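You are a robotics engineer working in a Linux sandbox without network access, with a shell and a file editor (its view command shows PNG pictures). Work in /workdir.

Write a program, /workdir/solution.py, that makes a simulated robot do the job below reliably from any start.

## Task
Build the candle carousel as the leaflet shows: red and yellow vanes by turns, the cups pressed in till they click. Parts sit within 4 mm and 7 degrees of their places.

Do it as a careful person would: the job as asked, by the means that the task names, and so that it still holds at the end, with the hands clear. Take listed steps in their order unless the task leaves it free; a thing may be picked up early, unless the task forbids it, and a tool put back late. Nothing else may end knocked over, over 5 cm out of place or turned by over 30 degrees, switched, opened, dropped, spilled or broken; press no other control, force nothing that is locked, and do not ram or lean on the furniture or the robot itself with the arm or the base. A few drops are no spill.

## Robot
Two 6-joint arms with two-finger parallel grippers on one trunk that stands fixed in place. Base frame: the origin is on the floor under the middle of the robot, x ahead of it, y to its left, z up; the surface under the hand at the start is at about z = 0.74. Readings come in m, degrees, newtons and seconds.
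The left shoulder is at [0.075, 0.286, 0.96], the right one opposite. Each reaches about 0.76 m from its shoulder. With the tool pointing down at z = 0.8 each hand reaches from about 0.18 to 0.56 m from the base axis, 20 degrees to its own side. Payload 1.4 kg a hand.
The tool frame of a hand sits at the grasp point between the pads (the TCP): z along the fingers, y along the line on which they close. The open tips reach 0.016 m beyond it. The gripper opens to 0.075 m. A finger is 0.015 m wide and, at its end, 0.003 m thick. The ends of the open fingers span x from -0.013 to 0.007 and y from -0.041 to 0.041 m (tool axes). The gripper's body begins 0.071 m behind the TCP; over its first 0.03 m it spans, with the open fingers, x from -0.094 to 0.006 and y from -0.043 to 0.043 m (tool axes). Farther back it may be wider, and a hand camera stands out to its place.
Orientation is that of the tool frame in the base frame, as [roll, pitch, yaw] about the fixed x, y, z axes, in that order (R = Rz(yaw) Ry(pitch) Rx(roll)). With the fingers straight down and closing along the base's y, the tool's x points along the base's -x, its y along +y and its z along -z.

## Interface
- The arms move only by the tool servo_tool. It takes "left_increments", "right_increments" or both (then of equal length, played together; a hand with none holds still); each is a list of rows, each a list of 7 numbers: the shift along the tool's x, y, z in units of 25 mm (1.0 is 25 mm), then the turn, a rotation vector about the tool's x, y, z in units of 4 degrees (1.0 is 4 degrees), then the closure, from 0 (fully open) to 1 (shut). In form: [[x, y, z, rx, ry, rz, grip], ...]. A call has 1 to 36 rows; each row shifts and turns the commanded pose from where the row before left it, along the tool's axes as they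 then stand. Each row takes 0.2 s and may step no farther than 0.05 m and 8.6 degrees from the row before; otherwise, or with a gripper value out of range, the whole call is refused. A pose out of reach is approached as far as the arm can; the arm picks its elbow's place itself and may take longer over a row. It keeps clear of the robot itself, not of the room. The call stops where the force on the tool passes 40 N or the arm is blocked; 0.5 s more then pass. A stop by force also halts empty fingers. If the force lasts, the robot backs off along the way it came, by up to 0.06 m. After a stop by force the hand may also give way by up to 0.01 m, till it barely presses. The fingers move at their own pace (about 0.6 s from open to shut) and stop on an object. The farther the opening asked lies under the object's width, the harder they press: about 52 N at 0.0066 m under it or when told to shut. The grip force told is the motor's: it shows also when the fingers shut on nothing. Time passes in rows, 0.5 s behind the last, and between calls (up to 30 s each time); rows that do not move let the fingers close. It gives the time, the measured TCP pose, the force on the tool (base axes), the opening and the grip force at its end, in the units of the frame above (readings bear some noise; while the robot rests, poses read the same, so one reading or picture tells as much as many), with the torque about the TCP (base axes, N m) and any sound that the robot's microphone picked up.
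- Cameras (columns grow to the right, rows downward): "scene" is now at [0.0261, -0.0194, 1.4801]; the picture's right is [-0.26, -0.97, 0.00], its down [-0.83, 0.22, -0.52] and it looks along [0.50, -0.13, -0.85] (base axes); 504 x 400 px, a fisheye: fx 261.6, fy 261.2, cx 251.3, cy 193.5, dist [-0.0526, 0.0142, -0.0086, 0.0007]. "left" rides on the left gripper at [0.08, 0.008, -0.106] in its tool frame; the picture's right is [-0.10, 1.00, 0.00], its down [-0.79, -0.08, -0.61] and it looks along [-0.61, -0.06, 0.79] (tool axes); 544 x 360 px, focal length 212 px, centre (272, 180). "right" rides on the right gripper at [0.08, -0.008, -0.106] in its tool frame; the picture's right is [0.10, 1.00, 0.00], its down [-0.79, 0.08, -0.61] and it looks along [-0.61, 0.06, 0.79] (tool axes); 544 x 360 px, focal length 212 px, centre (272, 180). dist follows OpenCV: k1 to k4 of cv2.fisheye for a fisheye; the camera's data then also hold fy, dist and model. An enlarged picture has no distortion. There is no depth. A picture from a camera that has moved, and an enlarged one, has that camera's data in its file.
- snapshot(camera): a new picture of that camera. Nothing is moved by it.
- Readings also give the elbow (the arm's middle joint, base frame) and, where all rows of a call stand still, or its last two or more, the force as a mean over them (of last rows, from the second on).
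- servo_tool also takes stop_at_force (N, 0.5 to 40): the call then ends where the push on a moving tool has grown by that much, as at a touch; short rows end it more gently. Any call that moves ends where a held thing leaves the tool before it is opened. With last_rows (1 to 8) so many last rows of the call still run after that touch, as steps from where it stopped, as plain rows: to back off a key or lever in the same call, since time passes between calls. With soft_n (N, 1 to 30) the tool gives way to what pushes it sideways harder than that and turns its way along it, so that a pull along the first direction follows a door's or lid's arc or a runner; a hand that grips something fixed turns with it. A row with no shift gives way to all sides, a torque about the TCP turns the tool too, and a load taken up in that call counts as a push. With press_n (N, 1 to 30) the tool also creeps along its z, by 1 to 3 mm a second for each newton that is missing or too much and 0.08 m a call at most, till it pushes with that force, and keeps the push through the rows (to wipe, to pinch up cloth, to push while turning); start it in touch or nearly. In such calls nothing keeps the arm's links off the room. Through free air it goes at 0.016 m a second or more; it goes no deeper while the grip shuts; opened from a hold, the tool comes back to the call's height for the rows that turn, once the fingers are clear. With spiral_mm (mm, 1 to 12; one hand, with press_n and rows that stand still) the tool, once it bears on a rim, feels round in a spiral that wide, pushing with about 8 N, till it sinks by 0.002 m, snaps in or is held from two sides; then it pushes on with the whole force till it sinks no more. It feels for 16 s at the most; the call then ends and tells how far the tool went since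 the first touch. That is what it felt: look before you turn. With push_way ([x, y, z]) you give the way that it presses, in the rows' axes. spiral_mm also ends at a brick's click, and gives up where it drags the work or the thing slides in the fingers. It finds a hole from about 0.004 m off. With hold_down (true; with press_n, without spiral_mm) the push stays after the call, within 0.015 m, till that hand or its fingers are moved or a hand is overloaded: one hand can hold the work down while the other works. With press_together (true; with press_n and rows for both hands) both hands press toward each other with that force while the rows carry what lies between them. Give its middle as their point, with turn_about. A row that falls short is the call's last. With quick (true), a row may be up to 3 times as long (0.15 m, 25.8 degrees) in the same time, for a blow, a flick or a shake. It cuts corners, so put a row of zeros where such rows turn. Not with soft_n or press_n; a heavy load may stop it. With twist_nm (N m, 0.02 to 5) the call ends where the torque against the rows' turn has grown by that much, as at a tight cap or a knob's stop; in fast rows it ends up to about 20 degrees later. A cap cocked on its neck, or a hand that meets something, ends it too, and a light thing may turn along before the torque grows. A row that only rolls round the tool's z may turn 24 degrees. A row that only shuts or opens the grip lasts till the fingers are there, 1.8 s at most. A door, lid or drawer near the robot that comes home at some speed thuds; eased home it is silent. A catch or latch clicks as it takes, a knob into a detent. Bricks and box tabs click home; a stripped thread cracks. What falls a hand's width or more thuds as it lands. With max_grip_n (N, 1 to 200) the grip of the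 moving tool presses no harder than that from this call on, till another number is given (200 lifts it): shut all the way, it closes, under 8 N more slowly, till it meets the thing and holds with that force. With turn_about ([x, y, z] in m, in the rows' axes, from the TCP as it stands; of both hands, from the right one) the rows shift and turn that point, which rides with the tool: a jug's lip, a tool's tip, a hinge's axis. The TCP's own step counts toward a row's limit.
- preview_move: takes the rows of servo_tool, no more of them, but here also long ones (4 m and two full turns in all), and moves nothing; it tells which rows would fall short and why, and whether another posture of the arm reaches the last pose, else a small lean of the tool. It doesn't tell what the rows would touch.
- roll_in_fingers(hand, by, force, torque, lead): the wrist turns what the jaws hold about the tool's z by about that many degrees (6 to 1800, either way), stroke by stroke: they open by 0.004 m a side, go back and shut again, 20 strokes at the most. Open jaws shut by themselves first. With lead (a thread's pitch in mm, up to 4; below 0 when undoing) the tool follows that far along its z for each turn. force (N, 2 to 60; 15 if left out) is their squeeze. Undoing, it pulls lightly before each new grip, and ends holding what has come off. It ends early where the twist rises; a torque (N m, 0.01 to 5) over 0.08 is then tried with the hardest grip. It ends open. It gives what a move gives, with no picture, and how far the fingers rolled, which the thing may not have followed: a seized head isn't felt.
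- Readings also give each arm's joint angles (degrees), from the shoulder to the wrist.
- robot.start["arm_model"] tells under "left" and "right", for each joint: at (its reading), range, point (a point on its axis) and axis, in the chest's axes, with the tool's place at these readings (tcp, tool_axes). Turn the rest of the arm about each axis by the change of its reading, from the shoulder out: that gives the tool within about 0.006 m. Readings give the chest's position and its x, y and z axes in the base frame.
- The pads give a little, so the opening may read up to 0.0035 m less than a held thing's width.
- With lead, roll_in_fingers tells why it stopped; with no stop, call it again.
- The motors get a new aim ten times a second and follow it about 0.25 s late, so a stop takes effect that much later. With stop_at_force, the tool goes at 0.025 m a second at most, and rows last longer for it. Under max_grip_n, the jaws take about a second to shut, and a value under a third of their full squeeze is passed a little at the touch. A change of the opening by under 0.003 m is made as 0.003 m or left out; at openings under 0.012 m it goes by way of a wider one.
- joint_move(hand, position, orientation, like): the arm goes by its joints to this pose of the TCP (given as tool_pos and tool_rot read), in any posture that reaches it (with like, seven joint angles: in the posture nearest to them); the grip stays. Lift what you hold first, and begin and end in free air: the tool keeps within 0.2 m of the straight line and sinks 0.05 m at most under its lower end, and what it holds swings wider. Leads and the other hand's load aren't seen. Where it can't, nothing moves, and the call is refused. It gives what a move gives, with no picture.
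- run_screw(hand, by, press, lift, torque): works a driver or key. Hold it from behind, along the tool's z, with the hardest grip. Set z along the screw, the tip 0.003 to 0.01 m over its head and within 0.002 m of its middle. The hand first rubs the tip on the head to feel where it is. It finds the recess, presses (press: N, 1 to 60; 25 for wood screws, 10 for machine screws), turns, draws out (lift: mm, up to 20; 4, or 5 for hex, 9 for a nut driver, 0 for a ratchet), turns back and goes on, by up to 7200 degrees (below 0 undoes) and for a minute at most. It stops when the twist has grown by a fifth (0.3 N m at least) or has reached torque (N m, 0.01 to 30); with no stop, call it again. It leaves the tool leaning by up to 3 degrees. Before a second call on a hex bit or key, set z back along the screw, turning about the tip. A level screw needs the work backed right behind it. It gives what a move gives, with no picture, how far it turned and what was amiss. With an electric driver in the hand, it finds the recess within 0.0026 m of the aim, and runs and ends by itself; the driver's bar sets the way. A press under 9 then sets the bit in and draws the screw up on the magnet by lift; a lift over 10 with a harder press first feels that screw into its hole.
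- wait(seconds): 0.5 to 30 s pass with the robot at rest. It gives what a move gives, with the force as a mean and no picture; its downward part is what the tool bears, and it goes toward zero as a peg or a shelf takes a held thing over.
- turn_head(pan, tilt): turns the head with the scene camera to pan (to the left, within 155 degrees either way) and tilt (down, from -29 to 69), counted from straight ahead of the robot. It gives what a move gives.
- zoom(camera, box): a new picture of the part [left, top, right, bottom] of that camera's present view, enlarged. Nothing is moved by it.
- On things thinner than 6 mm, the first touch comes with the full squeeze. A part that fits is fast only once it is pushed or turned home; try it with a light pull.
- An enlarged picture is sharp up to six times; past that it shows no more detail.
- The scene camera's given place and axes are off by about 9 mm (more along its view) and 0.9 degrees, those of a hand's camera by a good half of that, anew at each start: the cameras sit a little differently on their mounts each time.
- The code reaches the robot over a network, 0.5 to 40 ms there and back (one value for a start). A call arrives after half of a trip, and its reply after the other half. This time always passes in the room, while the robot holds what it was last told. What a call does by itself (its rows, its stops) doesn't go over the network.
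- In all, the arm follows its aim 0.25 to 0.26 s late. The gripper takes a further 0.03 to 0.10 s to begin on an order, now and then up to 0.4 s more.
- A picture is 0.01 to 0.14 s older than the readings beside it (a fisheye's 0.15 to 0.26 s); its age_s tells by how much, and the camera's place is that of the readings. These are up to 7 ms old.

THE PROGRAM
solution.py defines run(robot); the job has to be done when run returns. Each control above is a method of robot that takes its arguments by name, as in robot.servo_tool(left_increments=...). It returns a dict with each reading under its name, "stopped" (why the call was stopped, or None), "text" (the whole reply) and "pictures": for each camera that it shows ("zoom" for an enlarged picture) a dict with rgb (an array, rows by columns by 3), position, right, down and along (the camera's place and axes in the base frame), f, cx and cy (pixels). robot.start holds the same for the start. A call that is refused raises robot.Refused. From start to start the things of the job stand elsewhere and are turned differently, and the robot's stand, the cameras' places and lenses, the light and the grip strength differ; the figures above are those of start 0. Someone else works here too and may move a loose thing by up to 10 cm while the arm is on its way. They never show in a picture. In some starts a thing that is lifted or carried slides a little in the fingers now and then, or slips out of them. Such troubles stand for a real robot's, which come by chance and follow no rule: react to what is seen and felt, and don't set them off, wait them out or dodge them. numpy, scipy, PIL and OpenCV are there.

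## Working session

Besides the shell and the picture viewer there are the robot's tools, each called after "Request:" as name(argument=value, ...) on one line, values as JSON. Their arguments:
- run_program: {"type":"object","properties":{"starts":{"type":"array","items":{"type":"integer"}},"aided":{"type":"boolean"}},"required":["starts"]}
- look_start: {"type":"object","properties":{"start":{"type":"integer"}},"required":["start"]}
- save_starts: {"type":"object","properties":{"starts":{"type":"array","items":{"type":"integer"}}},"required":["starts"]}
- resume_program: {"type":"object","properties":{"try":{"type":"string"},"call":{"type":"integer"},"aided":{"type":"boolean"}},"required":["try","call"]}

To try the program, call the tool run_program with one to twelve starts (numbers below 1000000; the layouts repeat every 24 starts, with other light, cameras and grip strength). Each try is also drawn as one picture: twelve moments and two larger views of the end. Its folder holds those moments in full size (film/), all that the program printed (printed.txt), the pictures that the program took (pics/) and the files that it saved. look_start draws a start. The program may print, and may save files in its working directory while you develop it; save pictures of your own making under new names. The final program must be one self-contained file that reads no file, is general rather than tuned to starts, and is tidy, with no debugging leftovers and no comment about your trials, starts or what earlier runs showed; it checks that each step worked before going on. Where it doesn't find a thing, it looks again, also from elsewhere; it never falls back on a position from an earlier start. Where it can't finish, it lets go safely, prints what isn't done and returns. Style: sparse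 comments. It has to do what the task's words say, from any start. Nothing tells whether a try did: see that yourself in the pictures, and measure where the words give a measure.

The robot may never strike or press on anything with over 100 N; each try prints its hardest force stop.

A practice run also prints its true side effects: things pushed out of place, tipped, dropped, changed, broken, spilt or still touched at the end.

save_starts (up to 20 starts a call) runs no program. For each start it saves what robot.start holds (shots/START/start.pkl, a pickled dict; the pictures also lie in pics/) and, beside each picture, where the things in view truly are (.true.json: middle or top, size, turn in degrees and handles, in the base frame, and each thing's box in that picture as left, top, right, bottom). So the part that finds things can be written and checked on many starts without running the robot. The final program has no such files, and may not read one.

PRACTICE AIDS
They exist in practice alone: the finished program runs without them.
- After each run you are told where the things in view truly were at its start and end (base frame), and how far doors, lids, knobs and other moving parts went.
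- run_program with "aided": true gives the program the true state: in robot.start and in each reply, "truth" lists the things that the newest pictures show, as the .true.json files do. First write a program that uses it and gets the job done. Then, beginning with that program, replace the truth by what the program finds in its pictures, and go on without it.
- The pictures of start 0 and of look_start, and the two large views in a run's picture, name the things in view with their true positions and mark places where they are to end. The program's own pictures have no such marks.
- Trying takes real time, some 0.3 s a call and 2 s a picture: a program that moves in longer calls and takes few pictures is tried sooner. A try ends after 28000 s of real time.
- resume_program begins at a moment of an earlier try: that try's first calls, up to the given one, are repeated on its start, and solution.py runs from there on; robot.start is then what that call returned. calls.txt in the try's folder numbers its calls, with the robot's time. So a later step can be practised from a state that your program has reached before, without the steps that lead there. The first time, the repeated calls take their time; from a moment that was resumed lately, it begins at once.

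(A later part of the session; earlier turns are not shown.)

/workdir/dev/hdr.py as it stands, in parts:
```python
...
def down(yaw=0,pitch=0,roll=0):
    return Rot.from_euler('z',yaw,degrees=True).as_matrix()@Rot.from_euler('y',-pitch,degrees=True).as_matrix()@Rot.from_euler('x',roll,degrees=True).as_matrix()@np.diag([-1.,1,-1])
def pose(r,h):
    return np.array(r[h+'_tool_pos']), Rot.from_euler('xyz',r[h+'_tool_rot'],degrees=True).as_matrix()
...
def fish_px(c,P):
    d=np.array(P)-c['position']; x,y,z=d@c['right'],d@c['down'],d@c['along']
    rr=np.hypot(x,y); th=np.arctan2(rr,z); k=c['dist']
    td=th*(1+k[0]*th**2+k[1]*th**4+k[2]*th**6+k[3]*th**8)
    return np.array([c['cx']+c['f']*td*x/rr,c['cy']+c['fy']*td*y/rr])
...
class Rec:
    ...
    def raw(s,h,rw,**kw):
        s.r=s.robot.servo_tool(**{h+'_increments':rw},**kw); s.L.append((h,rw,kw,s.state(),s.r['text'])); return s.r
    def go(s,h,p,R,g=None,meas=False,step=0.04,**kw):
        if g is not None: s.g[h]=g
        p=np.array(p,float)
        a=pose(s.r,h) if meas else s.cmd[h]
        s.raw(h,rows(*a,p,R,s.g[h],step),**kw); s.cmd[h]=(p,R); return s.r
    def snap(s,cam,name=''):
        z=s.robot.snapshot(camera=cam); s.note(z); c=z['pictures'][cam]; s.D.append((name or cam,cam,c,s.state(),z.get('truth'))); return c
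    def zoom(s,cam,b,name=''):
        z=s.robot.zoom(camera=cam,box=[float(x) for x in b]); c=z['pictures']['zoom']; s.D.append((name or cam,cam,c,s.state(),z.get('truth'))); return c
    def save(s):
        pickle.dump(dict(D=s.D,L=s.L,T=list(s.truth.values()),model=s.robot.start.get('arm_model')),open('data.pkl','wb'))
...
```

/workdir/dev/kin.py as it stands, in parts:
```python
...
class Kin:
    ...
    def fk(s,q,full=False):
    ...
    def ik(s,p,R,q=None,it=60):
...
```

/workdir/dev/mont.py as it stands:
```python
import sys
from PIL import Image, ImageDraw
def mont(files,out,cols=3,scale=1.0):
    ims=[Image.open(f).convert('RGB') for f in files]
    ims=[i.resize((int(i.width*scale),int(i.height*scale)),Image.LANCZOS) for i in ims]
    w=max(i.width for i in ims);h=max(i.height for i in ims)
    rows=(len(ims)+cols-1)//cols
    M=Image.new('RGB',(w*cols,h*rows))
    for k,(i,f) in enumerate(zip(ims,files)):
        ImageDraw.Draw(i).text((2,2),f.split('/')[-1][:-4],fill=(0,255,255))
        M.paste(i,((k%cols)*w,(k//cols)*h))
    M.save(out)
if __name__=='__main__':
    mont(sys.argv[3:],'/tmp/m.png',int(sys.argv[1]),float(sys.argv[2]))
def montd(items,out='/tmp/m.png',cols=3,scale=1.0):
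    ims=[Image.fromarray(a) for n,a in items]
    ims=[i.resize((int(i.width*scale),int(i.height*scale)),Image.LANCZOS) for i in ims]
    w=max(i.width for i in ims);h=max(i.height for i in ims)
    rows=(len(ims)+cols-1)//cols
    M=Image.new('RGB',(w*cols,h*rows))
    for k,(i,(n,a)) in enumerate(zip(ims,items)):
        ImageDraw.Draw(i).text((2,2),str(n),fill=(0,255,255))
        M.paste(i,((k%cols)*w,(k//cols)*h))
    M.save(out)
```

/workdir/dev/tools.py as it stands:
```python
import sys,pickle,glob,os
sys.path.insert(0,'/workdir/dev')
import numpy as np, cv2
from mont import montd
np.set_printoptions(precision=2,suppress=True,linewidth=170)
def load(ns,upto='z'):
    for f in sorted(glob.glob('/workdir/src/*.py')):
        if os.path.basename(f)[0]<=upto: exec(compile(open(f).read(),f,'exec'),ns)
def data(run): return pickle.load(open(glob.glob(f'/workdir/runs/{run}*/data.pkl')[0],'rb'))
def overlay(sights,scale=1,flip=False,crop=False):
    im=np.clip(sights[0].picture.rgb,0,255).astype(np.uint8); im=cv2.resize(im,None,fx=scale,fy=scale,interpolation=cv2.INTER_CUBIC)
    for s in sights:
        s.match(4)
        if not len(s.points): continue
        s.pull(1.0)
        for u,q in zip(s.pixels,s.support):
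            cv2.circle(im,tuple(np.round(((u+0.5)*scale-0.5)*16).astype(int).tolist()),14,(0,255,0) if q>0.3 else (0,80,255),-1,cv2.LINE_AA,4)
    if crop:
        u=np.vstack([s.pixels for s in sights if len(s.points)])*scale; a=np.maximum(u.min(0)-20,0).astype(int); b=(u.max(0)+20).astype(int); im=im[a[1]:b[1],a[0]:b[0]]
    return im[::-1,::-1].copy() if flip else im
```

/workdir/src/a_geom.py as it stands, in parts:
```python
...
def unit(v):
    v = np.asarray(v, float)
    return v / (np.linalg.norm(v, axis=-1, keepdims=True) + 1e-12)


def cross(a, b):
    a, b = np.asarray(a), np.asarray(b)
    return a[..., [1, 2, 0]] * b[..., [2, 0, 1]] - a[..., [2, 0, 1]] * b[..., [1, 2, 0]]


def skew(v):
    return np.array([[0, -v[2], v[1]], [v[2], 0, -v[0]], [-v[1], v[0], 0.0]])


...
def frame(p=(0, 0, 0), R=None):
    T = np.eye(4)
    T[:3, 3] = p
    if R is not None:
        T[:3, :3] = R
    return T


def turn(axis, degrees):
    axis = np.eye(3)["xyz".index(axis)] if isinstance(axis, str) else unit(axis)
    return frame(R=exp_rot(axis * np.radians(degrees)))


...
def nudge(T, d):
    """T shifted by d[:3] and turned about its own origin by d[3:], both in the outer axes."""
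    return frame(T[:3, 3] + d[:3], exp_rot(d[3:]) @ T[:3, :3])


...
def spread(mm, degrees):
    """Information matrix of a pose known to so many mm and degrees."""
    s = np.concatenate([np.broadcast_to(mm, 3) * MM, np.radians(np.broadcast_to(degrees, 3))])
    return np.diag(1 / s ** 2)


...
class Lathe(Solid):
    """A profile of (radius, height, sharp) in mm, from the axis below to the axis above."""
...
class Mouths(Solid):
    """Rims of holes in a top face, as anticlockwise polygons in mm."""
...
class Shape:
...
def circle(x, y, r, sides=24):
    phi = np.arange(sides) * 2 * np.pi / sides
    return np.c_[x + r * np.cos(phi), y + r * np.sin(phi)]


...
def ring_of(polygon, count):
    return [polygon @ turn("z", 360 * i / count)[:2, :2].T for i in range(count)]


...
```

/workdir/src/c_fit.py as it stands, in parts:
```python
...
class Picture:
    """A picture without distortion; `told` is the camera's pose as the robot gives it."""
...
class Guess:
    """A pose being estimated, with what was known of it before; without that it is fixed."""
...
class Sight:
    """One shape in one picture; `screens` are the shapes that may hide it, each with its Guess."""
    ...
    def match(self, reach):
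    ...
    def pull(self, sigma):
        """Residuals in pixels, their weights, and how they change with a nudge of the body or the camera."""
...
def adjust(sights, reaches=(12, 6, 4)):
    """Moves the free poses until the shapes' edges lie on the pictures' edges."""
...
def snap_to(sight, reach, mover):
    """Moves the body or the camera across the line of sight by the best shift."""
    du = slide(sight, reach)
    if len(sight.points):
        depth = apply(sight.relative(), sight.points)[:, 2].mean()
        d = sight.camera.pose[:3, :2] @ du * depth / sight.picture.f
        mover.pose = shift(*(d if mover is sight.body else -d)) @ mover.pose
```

```bash
cd /workdir; cat >> dev/tools.py <<'EOF'
def shapefit(ns,build,par,sig,sights,iters=4,reach=5,verbose=True):
    """joint fit of shape parameters (dict) and free poses"""
    apply=ns['apply']; keys=[k for k in par if sig.get(k,sig['*'])>0]; p0=dict(par)
    free=list({id(g): g for s in sights for g in (s.camera, s.body) if g.known is not None}.values())
    slot={id(g):slice(6*i,6*i+6) for i,g in enumerate(free)}; n=6*len(free)
    for it in range(iters):
        sh=build(par); ds=[build({**par,k:par[k]+1e-3}) for k in keys]
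        H=np.zeros((n+len(keys),)*2); b=np.zeros(n+len(keys)); rs=[]
        for g in free:
            H[slot[id(g)],slot[id(g)]]+=g.known; b[slot[id(g)]]+=g.known@ns['gap'](g.prior,g.pose)
        for i,k in enumerate(keys):
            w=1/sig.get(k,sig['*'])**2; H[n+i,n+i]+=w; b[n+i]+=w*(p0[k]-par[k])
        for s in sights:
            s.shape=sh; s.match(reach)
            if not len(s.points): continue
            r,w,Jb,Jc=s.pull(max(1.2,reach*0.45)); J=np.zeros((len(r),len(b))); rs.append(s.score)
            for g,P in ((s.body,Jb),(s.camera,Jc)):
                if g.known is not None: J[:,slot[id(g)]]+=P
            for i,d in enumerate(ds):
                dP=np.zeros((len(r),3))
                for j in np.unique(s.solid):
                    m=s.solid==j; dv=(d.drawn[j].vertices-sh.drawn[j].vertices)[sh.drawn[j].edges[s.edge[m]]]
                    dP[m]=dv[:,0]*(1-s.along[m])+dv[:,1]*s.along[m]
                J[:,n+i]=((dP@s.body.pose[:3,:3].T)*Jb[:,:3]).sum(1)/1e-3
            w=w*4
            H+=J.T@(J*w[:,None]); b+=J.T@(r*w)
        C=np.linalg.inv(H); st=C@b
        for g in free: g.pose=ns['nudge'](g.pose,st[slot[id(g)]])
        par={**par,**{k:par[k]+st[n+i] for i,k in enumerate(keys)}}
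    sh=build(par)
    for s in sights: s.shape=sh
    if verbose: print('score %.2f'%np.mean(rs),' '.join('%s=%.2f(%.2f)'%(k,par[k],C[n+i,n+i]**.5) for i,k in enumerate(keys)))
    return par
EOF
cat > dev/fit_base.py <<'EOF'
from tools import *
load(globals())
def build(p):
    h=p['h']
    return Shape([Lathe('wood',[(0,0,0),(p['R'],0,0),(p['R'],h-p['c'],0),(p['R']-p['c'],h,1),(0,h,0)]),
      Lathe('metal',[(0,h,0),(p['cr'],h,1),(p['cr'],p['ch'],1),(p['pr'],p['ch'],0),(p['pr'],p['ph'],0),(0.8,p['top'],0),(0,p['top'],0)],24)],
      [Mouths(ring_of(circle(p['hr'],0,p['r']),3),h)])
par=dict(h=18,R=121,c=1,cr=7.5,ch=27,pr=3,ph=91,top=98,hr=95.5,r=5.5)
SS=[]
for st in (0,3,6):
    d=data(f'009_start{st}'); t=[t for t in d['T'] if 'base' in t['name']][0]
    body=Guess(frame([*t['centre'][:2],0.74])@turn('z',t['yaw']+30),spread([1e-3]*3,[1e-3,1e-3,1e-3]))
    sh=build(par)
    for n,cam,c,state,tr in d['D']:
        if n!='base': continue
        pic=Picture(c); g=Guess(pic.told,spread(20,4)); s=Sight(pic,g,sh,body); s.cam=cam; s.state=state; s.st=st; s.model=d['model']
        best=None
        for k in range(12):
            g.pose=pic.told.copy()
            if k: g.pose=nudge(g.pose,np.random.randn(6)*[.006,.006,.006,.03,.03,.03])
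            snap_to(s,32,g); adjust([s],(16,10,6,4))
            if best is None or s.score>best[0]: best=(s.score,g.pose.copy())
        g.pose=best[1]; s.score=best[0]; SS.append(s)
print(np.array([s.score for s in SS]))
good=[s for s in SS if s.score>0.45]
for i in range(2): par=shapefit(globals(),build,par,{'*':3,'R':0.001,'top':0.3},good,reach=4)
montd([(s.cam+str(i),overlay([s],flip=s.cam!='scene')) for i,s in enumerate(SS)][::10],cols=3)
pickle.dump([(s.st,s.cam,s.picture.told,s.camera.pose,s.camera.covariance,s.state,s.score,s.model) for s in SS],open('dev/campose.pkl','wb'))
EOF
time python3 dev/fit_base.py
```

```text
[0.79 0.79 0.86 0.9  0.77 0.9  0.91 0.88 0.77 0.84 0.88 0.89 0.92 0.86 0.81 0.9  0.88 0.95 0.88 0.81 0.88 0.95 0.9  0.87 0.88 0.86 0.93 0.75 0.95 0.8  0.92 0.88 0.82
 0.94 0.93 0.91 0.93 0.91 0.86 0.87 0.81 0.86 0.86 0.93 0.9  0.84 0.88 0.89 0.88 0.86 0.83 0.85 0.81 0.89 0.9  0.91 0.81 0.91 0.81 0.89 0.85 0.86 0.9  0.78 0.9  0.88
 0.86 0.93 0.94 0.88 0.87 0.86 0.89 0.78 0.89 0.87 0.83 0.86 0.88 0.92 0.88 0.95 0.78 0.93 0.83 0.89 0.86]
score 0.89 h=17.07(0.08) R=121.00(0.00) c=-0.03(0.02) cr=7.89(0.04) ch=21.84(0.13) pr=2.80(0.03) ph=88.88(0.44) top=96.01(0.19) hr=95.30(0.03) r=5.45(0.02)
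score 0.89 h=16.64(0.08) R=121.00(0.00) c=-0.03(0.02) cr=8.04(0.04) ch=20.59(0.13) pr=2.78(0.03) ph=88.24(0.43) top=94.79(0.20) hr=95.30(0.03) r=5.44(0.02)
real	1m16.491s
user	1m17.519s
sys	0m6.969s
```

View /tmp/m.png

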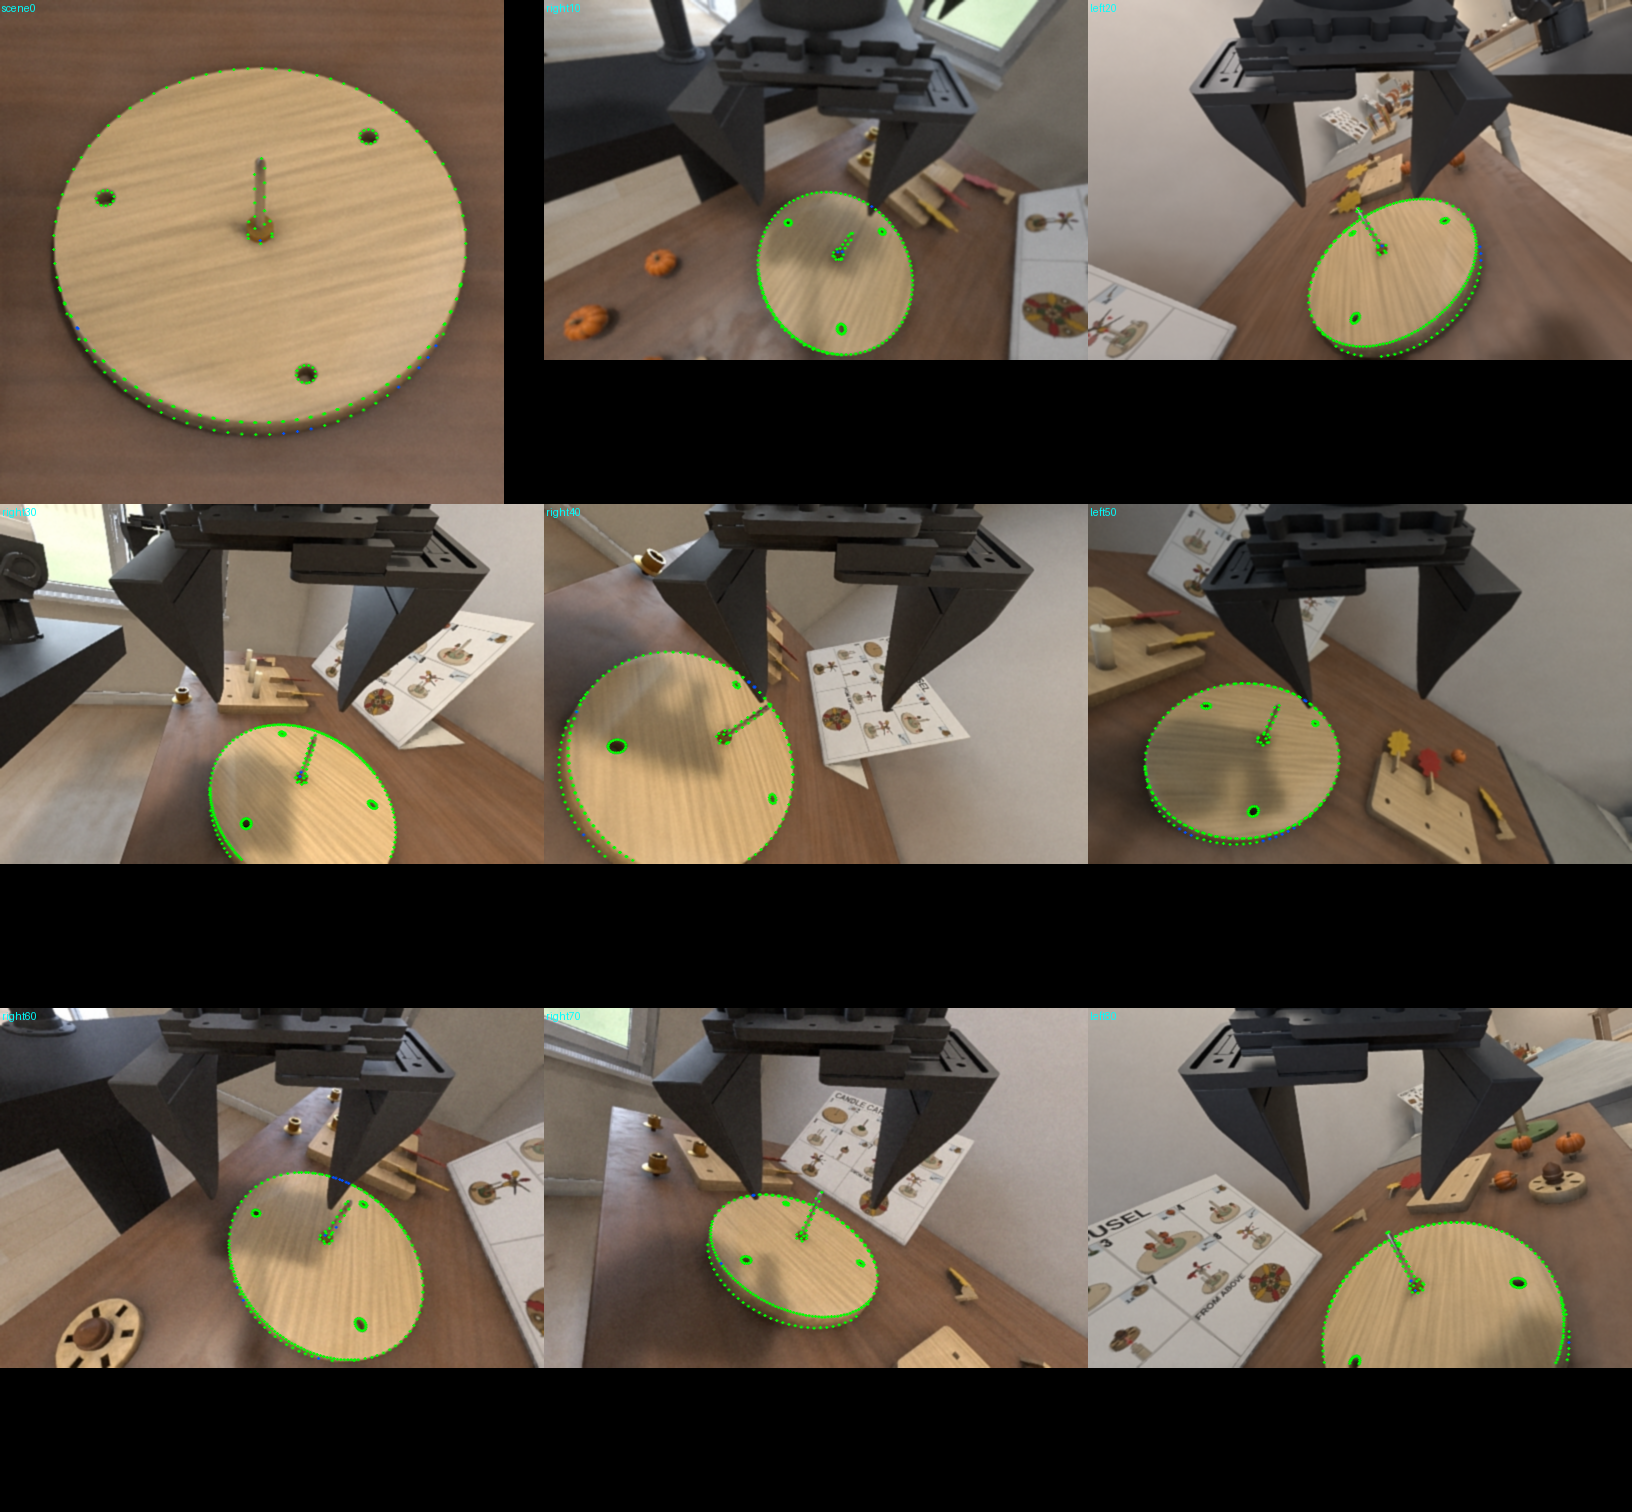

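```bash
cd /workdir; sed -i "s/^par=dict.*/par=dict(h=16,R=122,c=0.01,cr=8.2,ch=20,pr=2.8,ph=88,top=95,hr=96,r=5.5)/; s/for i in range(2): par=shapefit(globals(),build,par,{'\*':3,'R':0.001,'top':0.3}/for i in range(4): par=shapefit(globals(),build,par,{'*':3,'R':0.001,'c':0}/; s/for k in range(12)/for k in range(6)/" dev/fit_base.py; python3 dev/fit_base.py | tail -4
cat > dev/fit_kin.py <<'EOF'
from tools import *
load(globals())
from kin import Kin
from basic import pose
C=pickle.load(open('dev/campose.pkl','rb'))
for st in (0,3,6):
    for h in ('scene','right','left'):
        S=[c for c in C if c[0]==st and c[1]==h and c[6]>0.7]
        if h=='scene':
            e=gap(S[0][3],S[0][2]); print(st,h,e[:3]*1000,np.degrees(e[3:])); continue
        K=Kin(S[0][7][h]); E=[];A=[];B=[]
        for _,_,told,true,cov,state,sc,_ in S:
            T=frame(*pose(state,h)); M=inv(T)@told; Tt=true@inv(M)
            q=np.array(state[h+'_joint angles'])[K.idx]; p,R,pts,axs=K.fk(q,True)
            e=gap(Tt,T); E.append(np.r_[e[:3]*1000,np.degrees(e[3:])])
            J=np.vstack([np.cross(axs,p-pts).T,axs.T])
            dq=np.degrees(np.linalg.solve(J,e))
            if st==0 and h=='right': print(q,E[-1],(p-T[:3,3])*1000,np.sqrt(np.diag(cov))[:3]*1000)
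        E=np.array(E); print(st,h,'mean',E.mean(0),'sd',E.std(0))
EOF
python3 dev/fit_kin.py
```

```text
score 0.90 h=16.83(0.08) R=122.00(0.00) cr=8.15(0.04) ch=20.41(0.12) pr=2.80(0.03) ph=88.27(0.48) top=94.77(0.25) hr=96.13(0.03) r=5.51(0.02)
score 0.90 h=16.89(0.08) R=122.00(0.00) cr=8.16(0.04) ch=20.41(0.12) pr=2.81(0.03) ph=88.21(0.49) top=94.82(0.26) hr=96.13(0.03) r=5.52(0.02)
score 0.90 h=16.89(0.08) R=122.00(0.00) cr=8.15(0.04) ch=20.40(0.12) pr=2.81(0.03) ph=88.21(0.48) top=94.85(0.26) hr=96.13(0.03) r=5.51(0.02)
score 0.90 h=16.90(0.08) R=122.00(0.00) cr=8.15(0.04) ch=20.43(0.12) pr=2.82(0.03) ph=88.26(0.48) top=94.84(0.27) hr=96.13(0.03) r=5.51(0.02)
0 scene [-10.12  -1.9    3.73] [0.18 0.36 0.56]
[37.7 26.3 85.4 56.8 88.6 57.3] [-0.4  -0.55  7.54 -0.5  -2.26 -2.54] [0.27 0.   0.14] [1.59 1.77 1.64]
[ 39.   22.8  95.6  25.7 108.7 -43.4] [-12.48   2.76  10.17   0.72  -2.2   -2.3 ] [0.15 0.29 0.41] [1.33 1.14 0.99]
[ 33.2  13.7  93.5  39.1  85.5 -46. ] [-7.8  -0.46 10.03 -0.2  -1.48 -2.54] [-0.23  0.13 -0.64] [1.88 1.54 1.35]
[ 47.   43.3  52.4  69.3 100.5 102.6] [-3.39 -0.68  9.35  0.71 -2.6  -2.39] [-0.37  0.33  0.47] [2.07 2.19 1.71]
[ 27.9  36.8  65.9  63.3  73.  -51.1] [-3.27 -0.01  8.14 -1.47 -1.92 -2.12] [0.35 0.46 0.75] [1.61 1.4  1.19]
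[48.8 43.4 48.6 63.6 90.  39.1] [-2.91  1.    6.94  0.11 -1.79 -2.41] [-0.32  0.27  0.06] [1.83 1.78 1.88]
[29.6 27.4 87.7 54.4 95.8 52.1] [-2.17  2.74  8.88 -0.86 -2.32 -2.16] [-0.39 -0.16 -0.02] [1.31 1.27 1.2 ]
[ 47.4  19.4 110.8  11.9  94.5  55.8] [-6.51 -2.85  8.25  0.89 -1.84 -2.9 ] [ 0.09 -0.06  0.04] [0.57 1.15 0.98]
[ 57.6  35.8  68.   62.5 115.1   8.4] [-6.18  5.82  7.55  0.92 -2.75 -2.18] [0.3  0.02 0.21] [1.52 2.17 2.03]
[ 33.6  27.3  73.   72.1  83.6 -99.3] [-3.41  2.7  11.03 -1.37 -2.47 -2.07] [ 0.22 -0.04  0.19] [2.44 2.49 1.69]
[29.3 39.2 60.  67.4 87.6 22.9] [-3.45  2.72  7.66 -0.95 -2.28 -2.2 ] [ 0.19 -0.18 -0.39] [1.97 2.   1.32]
[ 48.   40.   60.8  66.3  84.3 -19.7] [-2.33  2.13  6.7  -0.63 -2.52 -2.28] [ 0.17 -0.13 -0.17] [1.64 1.67 1.32]
[ 20.8  23.8  91.6  45.9  66.7 -23.1] [-3.53 -2.5   6.98 -1.62 -1.47 -2.28] [-0.19 -0.03 -0.45] [1.81 0.96 1.24]
[ 28.7  28.2  71.2  57.4  83.6 -66. ] [-5.41 -0.57 11.17 -0.86 -1.84 -2.62] [0.23 0.12 0.55] [2.53 1.97 1.77]
0 right mean [-4.52  0.88  8.6  -0.36 -2.12 -2.36] sd [2.9  2.3  1.47 0.87 0.39 0.22]
0 left mean [-0.52  1.94 -0.67  1.5   0.45 -2.7 ] sd [3.62 1.49 1.94 0.58 0.68 0.38]
3 scene [-7.18 -0.77  9.56] [ 0.34 -0.59 -0.02]
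3 right mean [-0.    9.17 -6.15  0.7  -1.1   0.59] sd [2.89 1.23 2.13 0.16 0.4  0.17]
3 left mean [-2.38  4.95 -2.5  -0.13  0.79  2.84] sd [2.92 1.82 2.05 0.49 0.39 0.28]
6 scene [-4.23 -8.21  6.58] [0.36 0.34 1.02]
6 right mean [-0.08 -2.05 -8.43 -1.44  0.54 -2.29] sd [1.36 3.52 1.78 0.56 1.17 0.3 ]
6 left mean [  3.46   6.59 -11.7    0.36   2.73   1.47] sd [2.91 3.25 1.23 0.27 0.28 0.32]
```

```bash
cd /workdir; cat > dev/fit_kin.py <<'EOF'
from tools import *
load(globals())
from kin import Kin
from basic import pose
from scipy.optimize import minimize
C=pickle.load(open('dev/campose.pkl','rb'))
def feats(K,q,T,told):
    p,R,pts,axs=K.fk(q,True); c=told[:3,3]
    J=np.vstack([np.cross(axs,c-pts).T,axs.T])
    # gravity torque with rough masses
    ms=[(1,(pts[1]+pts[2])/2,1.2),(2,(pts[2]+pts[3])/2,0.9),(3,pts[4],0.4),(4,pts[5],0.4),(5,p+R@[-.04,0,-.09],0.7)]
    tau=np.array([sum(m*9.81*np.cross(x-pts[j],[0,0,-1])@axs[j] for k,x,m in ms if k>=j) for j in range(6)])
    def rigid(at,Rr): return np.block([[Rr,-skew(c-at)@Rr],[np.zeros((3,3)),Rr]])
    Rt=rigid(p,R); Rb=rigid(pts[0],np.eye(3)); Rc=rigid(c,R)
    L=np.array([np.r_[unit(pts[2]-pts[1]),0,0,0],np.r_[unit(pts[3]-pts[2]),0,0,0]]).T
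    return dict(off=J*np.radians(1),sag=J*tau*np.radians(1)/np.array([1,5,5,1,1,1]),gain=J*np.radians(q-[0,30,80,50,90,0])*0.01,bt=Rb[:,:3]*1e-3,br=Rb[:,3:]*np.radians(1),ct=Rc[:,:3]*1e-3,cr=Rc[:,3:]*np.radians(1),tr=Rt[:,3:]*np.radians(1),link=L*1e-3,scale=np.r_[c-[.47,0,.757],0,0,0][:,None]*.01),J*np.radians(1)
G=[]
for st in (0,3,6):
    for h in ('right','left'):
        S=[c for c in C if c[0]==st and c[1]==h and c[6]>0.7]; K=Kin(S[0][7][h]); g=[]
        for _,_,told,true,cov,state,sc,_ in S:
            T=frame(*pose(state,h)); q,e=K.ik(T[:3,3],T[:3,:3],np.array(state[h+'_joint angles'])[K.idx])
            g.append((gap(true,told),cov,*feats(K,q,T,told)))
        G.append(g)
keys=list(G[0][0][2])
from scipy.linalg import block_diag
def mats(g,x):
    s=np.exp(x); F=np.vstack([np.hstack([f[k]*s[i] for i,k in enumerate(keys)]) for _,_,f,_ in g])
    N=block_diag(*[cov*s[-1]**2+J@np.diag(s[-7:-1]**2)@J.T for _,cov,_,J in g]); y=np.concatenate([e for e,*_ in g])
    return F,N,y
def nll(x):
    t=0
    for g in G:
        F,N,y=mats(g,x); Kk=F@F.T+N; t+=y@np.linalg.solve(Kk,y)+np.linalg.slogdet(Kk)[1]
    return t/2
r=minimize(nll,np.r_[np.zeros(len(keys)),np.full(6,-2),-1],method='L-BFGS-B',bounds=[(-6,3)]*(len(keys)+7))
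print(dict(zip(keys,np.exp(r.x).round(2))),'play',np.exp(r.x[-7:-1]),'cov',np.exp(r.x[-1]))
for g in G:
    F,N,y=mats(g,r.x); Kk=F@F.T+N; Ki=np.linalg.inv(Kk); a=Ki@y; w=F.T@a; i=0; out=''
    for j,k in enumerate(keys):
        n=g[0][2][k].shape[1]; v=w[i:i+n]*np.exp(r.x[j]); i+=n
        if np.abs(v).max()>.05: out+=f' {k}{v.round(1)}'
    loo=np.array([np.linalg.solve(Ki[6*i:6*i+6,6*i:6*i+6],a[6*i:6*i+6]) for i in range(len(g))])
    print(out,'\n   loo',loo[:,:3].std(0)*1000,np.degrees(loo[:,3:].std(0)))
EOF
python3 dev/fit_kin.py
```

```text
{'off': np.float64(1.26), 'sag': np.float64(0.28), 'gain': np.float64(0.06), 'bt': np.float64(3.67), 'br': np.float64(0.4), 'ct': np.float64(4.39), 'cr': np.float64(0.18), 'tr': np.float64(0.29), 'link': np.float64(0.16), 'scale': np.float64(0.29)} play [0.14 0.03 0.   0.02 0.04 0.  ] cov 0.5675875137683734
 off[ 0.4 -1.4  0.9 -2.   2.1  2.1] sag[ 0.   0.3  0.3  0.1  0.5 -0. ] gain[-0.   0.  -0.   0.  -0.   0.1] bt[-6.1  2.8 -3.5] br[-0.3 -0.4  0. ] ct[ -1.4  -1.1 -11.2] tr[-0.   0.1  0.1] scale[-0.2] 
   loo [1.01 1.52 0.89] [0.2  0.2  0.16]
 off[ 0.2 -0.  -0.3  0.9 -0.1 -2.5] sag[ 0.   0.2 -0.   0.1 -0.1  0. ] bt[ 3.9 -1.5 -5.6] br[ 0.1 -0.3 -0. ] ct[ 1.5  1.4 -5.6] cr[0.1 0.2 0. ] tr[0.3 0.5 0.1] link[ 0.1 -0. ] scale[0.1] 
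   loo [1.36 1.27 1.17] [0.23 0.25 0.23]
 off[-0.1 -0.4 -0.  -1.3 -0.5 -0.4] sag[0.  0.2 0.  0.1 0.3 0. ] bt[-4.2  0.2 -4.2] br[-0.6 -0.4 -0. ] ct[-3.2  4.3  4.5] cr[-0.1 -0.1 -0. ] tr[-0.1 -0.2 -0. ] scale[-0.2] 
   loo [1.04 0.97 0.92] [0.17 0.15 0.14]
 off[-0.2  0.8 -0.6  0.8  0.   2.6] sag[0.  0.1 0.  0.  0.2 0. ] bt[-0.5  0.  -5.1] br[ 0.1 -0.6  0. ] ct[ 3.   4.3 -3.5] cr[ 0.  -0.  -0.1] tr[ 0.  -0.1 -0.1] link[ 0.1 -0. ] scale[0.1] 
   loo [0.68 1.5  0.63] [0.15 0.13 0.25]
 off[ 0.8 -0.7  0.3  0.5  2.2  2.7] sag[0.  0.1 0.1 0.3 0.3 0. ] bt[ 4.  -2.3 -1. ] br[-0.3  0.2  0.1] ct[ 2.9 -0.7  5.3] cr[-0.  -0.   0.1] tr[-0.1 -0.1  0.1] scale[-0.2] 
   loo [0.74 1.14 0.61] [0.13 0.12 0.23]
 off[-0.7 -0.2 -0.3  1.9 -1.   0.9] sag[0.  0.  0.  0.2 0.3 0. ] bt[ 4.2 -1.2 -3.7] br[0.1 0.4 0.1] ct[0.4 4.5 5.3] cr[-0.1  0.2 -0. ] tr[-0.2  0.4 -0.1] scale[-0.4] 
   loo [1.09 1.78 0.8 ] [0.22 0.15 0.2 ]
```

```bash
cd /workdir
cat dev/hdr.py > solution.py; cat >> solution.py <<'EOF'
def run(robot):
    s=Rec(robot); K={h:Kin(robot.start['arm_model'][h]) for h in ('left','right')}
    s.go('left',[0.2,0.55,1.0],down(60,10))
    robot.turn_head(pan=-10, tilt=40)
    s.go('right',[0.45,-0.2,1.1],down(20,70))
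    def shot(nm,p,R,w=60):
        q,e=K['right'].ik(np.array(p),R,[0,30,90,60,90,0]); print(nm,q.round(),e)
        s.go('right',p,R); s.raw('right',[[0,0,0,0,0,0,s.g['right']]]*3)
        c=s.snap('scene','full'); u=fish_px(c,np.array(p)-R[:,2]*0.035-R[:,0]*0.02)
        s.zoom('scene',[u[0]-w,u[1]-w,u[0]+w,u[1]+w],nm)
    for roll in (0,45,90,-45,-90):
        shot('r%d'%roll,[0.42,-0.02,1.15],down(85,90)@Rot.from_euler('z',roll,degrees=True).as_matrix())
    shot('far',[0.42,-0.02,1.15],down(85,90)@Rot.from_euler('z',-45,degrees=True).as_matrix(),110)
    s.go('right',[0.45,-0.2,1.05],down(0,70))
    for g in (0,0.5,0.8,1):
        s.raw('right',[[0,0,0,0,0,0,g]]*6); s.zoom('right',[152,120,392,280],'own'); print(s.r['right_opening'])
    s.save()
EOF
```

```text
(no output)
```

Request:
run_program(starts=[3], aided=true)

```text
start 3: the program ran to its end; ended at 37 s after 36 calls; force stops 0; side effects: none; picture: runs/010_start3/film.png
truly, at the start (base frame, m): carousel base middle [0.482, 0.086, 0.789], turned -59.0 degrees; carousel turntable middle [0.374, -0.323, 0.836], turned 85.0 degrees; peg pumpkin middle [0.718, -0.291, 0.765], turned 107.0 degrees; slim candle middle [0.452, 0.455, 0.787], turned -90.0 degrees; peg pumpkin middle [0.506, -0.361, 0.765], turned 105.0 degrees; slim candle middle [0.452, 0.38, 0.787], turned -90.0 degrees; peg pumpkin middle [0.397, -0.183, 0.765], turned -175.0 degrees; slim candle middle [0.452, 0.305, 0.787], turned -90.0 degrees; fan hub middle [0.319, -0.137, 0.764], turned 47.0 degrees; red leaf vane middle [0.505, 0.574, 0.747], turned 161.0 degrees; yellow leaf vane middle [0.558, 0.305, 0.767], turned 0.0 degrees; red leaf vane middle [0.558, 0.38, 0.767], turned 0.0 degrees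; yellow leaf vane middle [0.619, -0.125, 0.766], turned 0.0 degrees; red leaf vane middle [0.619, -0.2, 0.766], turned 0.0 degrees; yellow leaf vane middle [0.638, -0.381, 0.747], turned 12.0 degrees; candle cup middle [0.328, 0.498, 0.757], turned -178.0 degrees
truly, at the end (base frame, m): carousel base middle [0.482, 0.086, 0.789], turned -59.0 degrees; carousel turntable middle [0.374, -0.323, 0.836], turned 85.0 degrees; peg pumpkin middle [0.718, -0.291, 0.765], turned 107.0 degrees; slim candle middle [0.452, 0.455, 0.787], turned -90.0 degrees; slim candle middle [0.452, 0.38, 0.787], turned -90.0 degrees; peg pumpkin middle [0.397, -0.183, 0.765], turned -175.0 degrees; slim candle middle [0.452, 0.305, 0.787], turned -90.0 degrees; fan hub middle [0.319, -0.137, 0.764], turned 47.0 degrees; red leaf vane middle [0.505, 0.574, 0.747], turned 161.0 degrees; yellow leaf vane middle [0.558, 0.305, 0.767], turned 0.0 degrees; red leaf vane middle [0.558, 0.38, 0.767], turned 0.0 degrees; yellow leaf vane middle [0.619, -0.125, 0.766], turned 0.0 degrees; red leaf vane middle [0.619, -0.2, 0.766], turned 0.0 degrees; candle cup middle [0.328, 0.498, 0.757], turned -178.0 degrees; candle cup middle [0.324, 0.434, 0.757], turned -37.0 degrees; candle cup middle [0.3, 0.303, 0.757], turned 45.0 degrees
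r0 [ 18.   4. 106. -20.  23.   0.] 1.088815013769264e-06
r45 [ 17.  11. 102. -22.  22.  45.] 3.3433443157245504e-08
r90 [ 16.  15. 104. -29.  21.  90.] 3.5128841098661307e-06
r-45 [ 20.  -2. 115. -24.  25. -45.] 9.265864672263516e-08
r-90 [ 21.  -2. 123. -31.  26. -90.] 1.9713577729366655e-08
far [ 20.  -2. 115. -24.  25. -45.] 9.265864672263516e-08
0.075
0.0379
0.015
0.0
```

```bash
cd /workdir; python3 - <<'EOF'
import sys; sys.path.insert(0,'dev')
from tools import *
d=data('010')
g=lambda a:(255*(a/255.)**0.6).astype(np.uint8)
montd([(n,g(c['rgb'])) for n,cam,c,st,tr in d['D'] if n!='full'][:9],cols=3)
EOF
```

```text
(no output)
```

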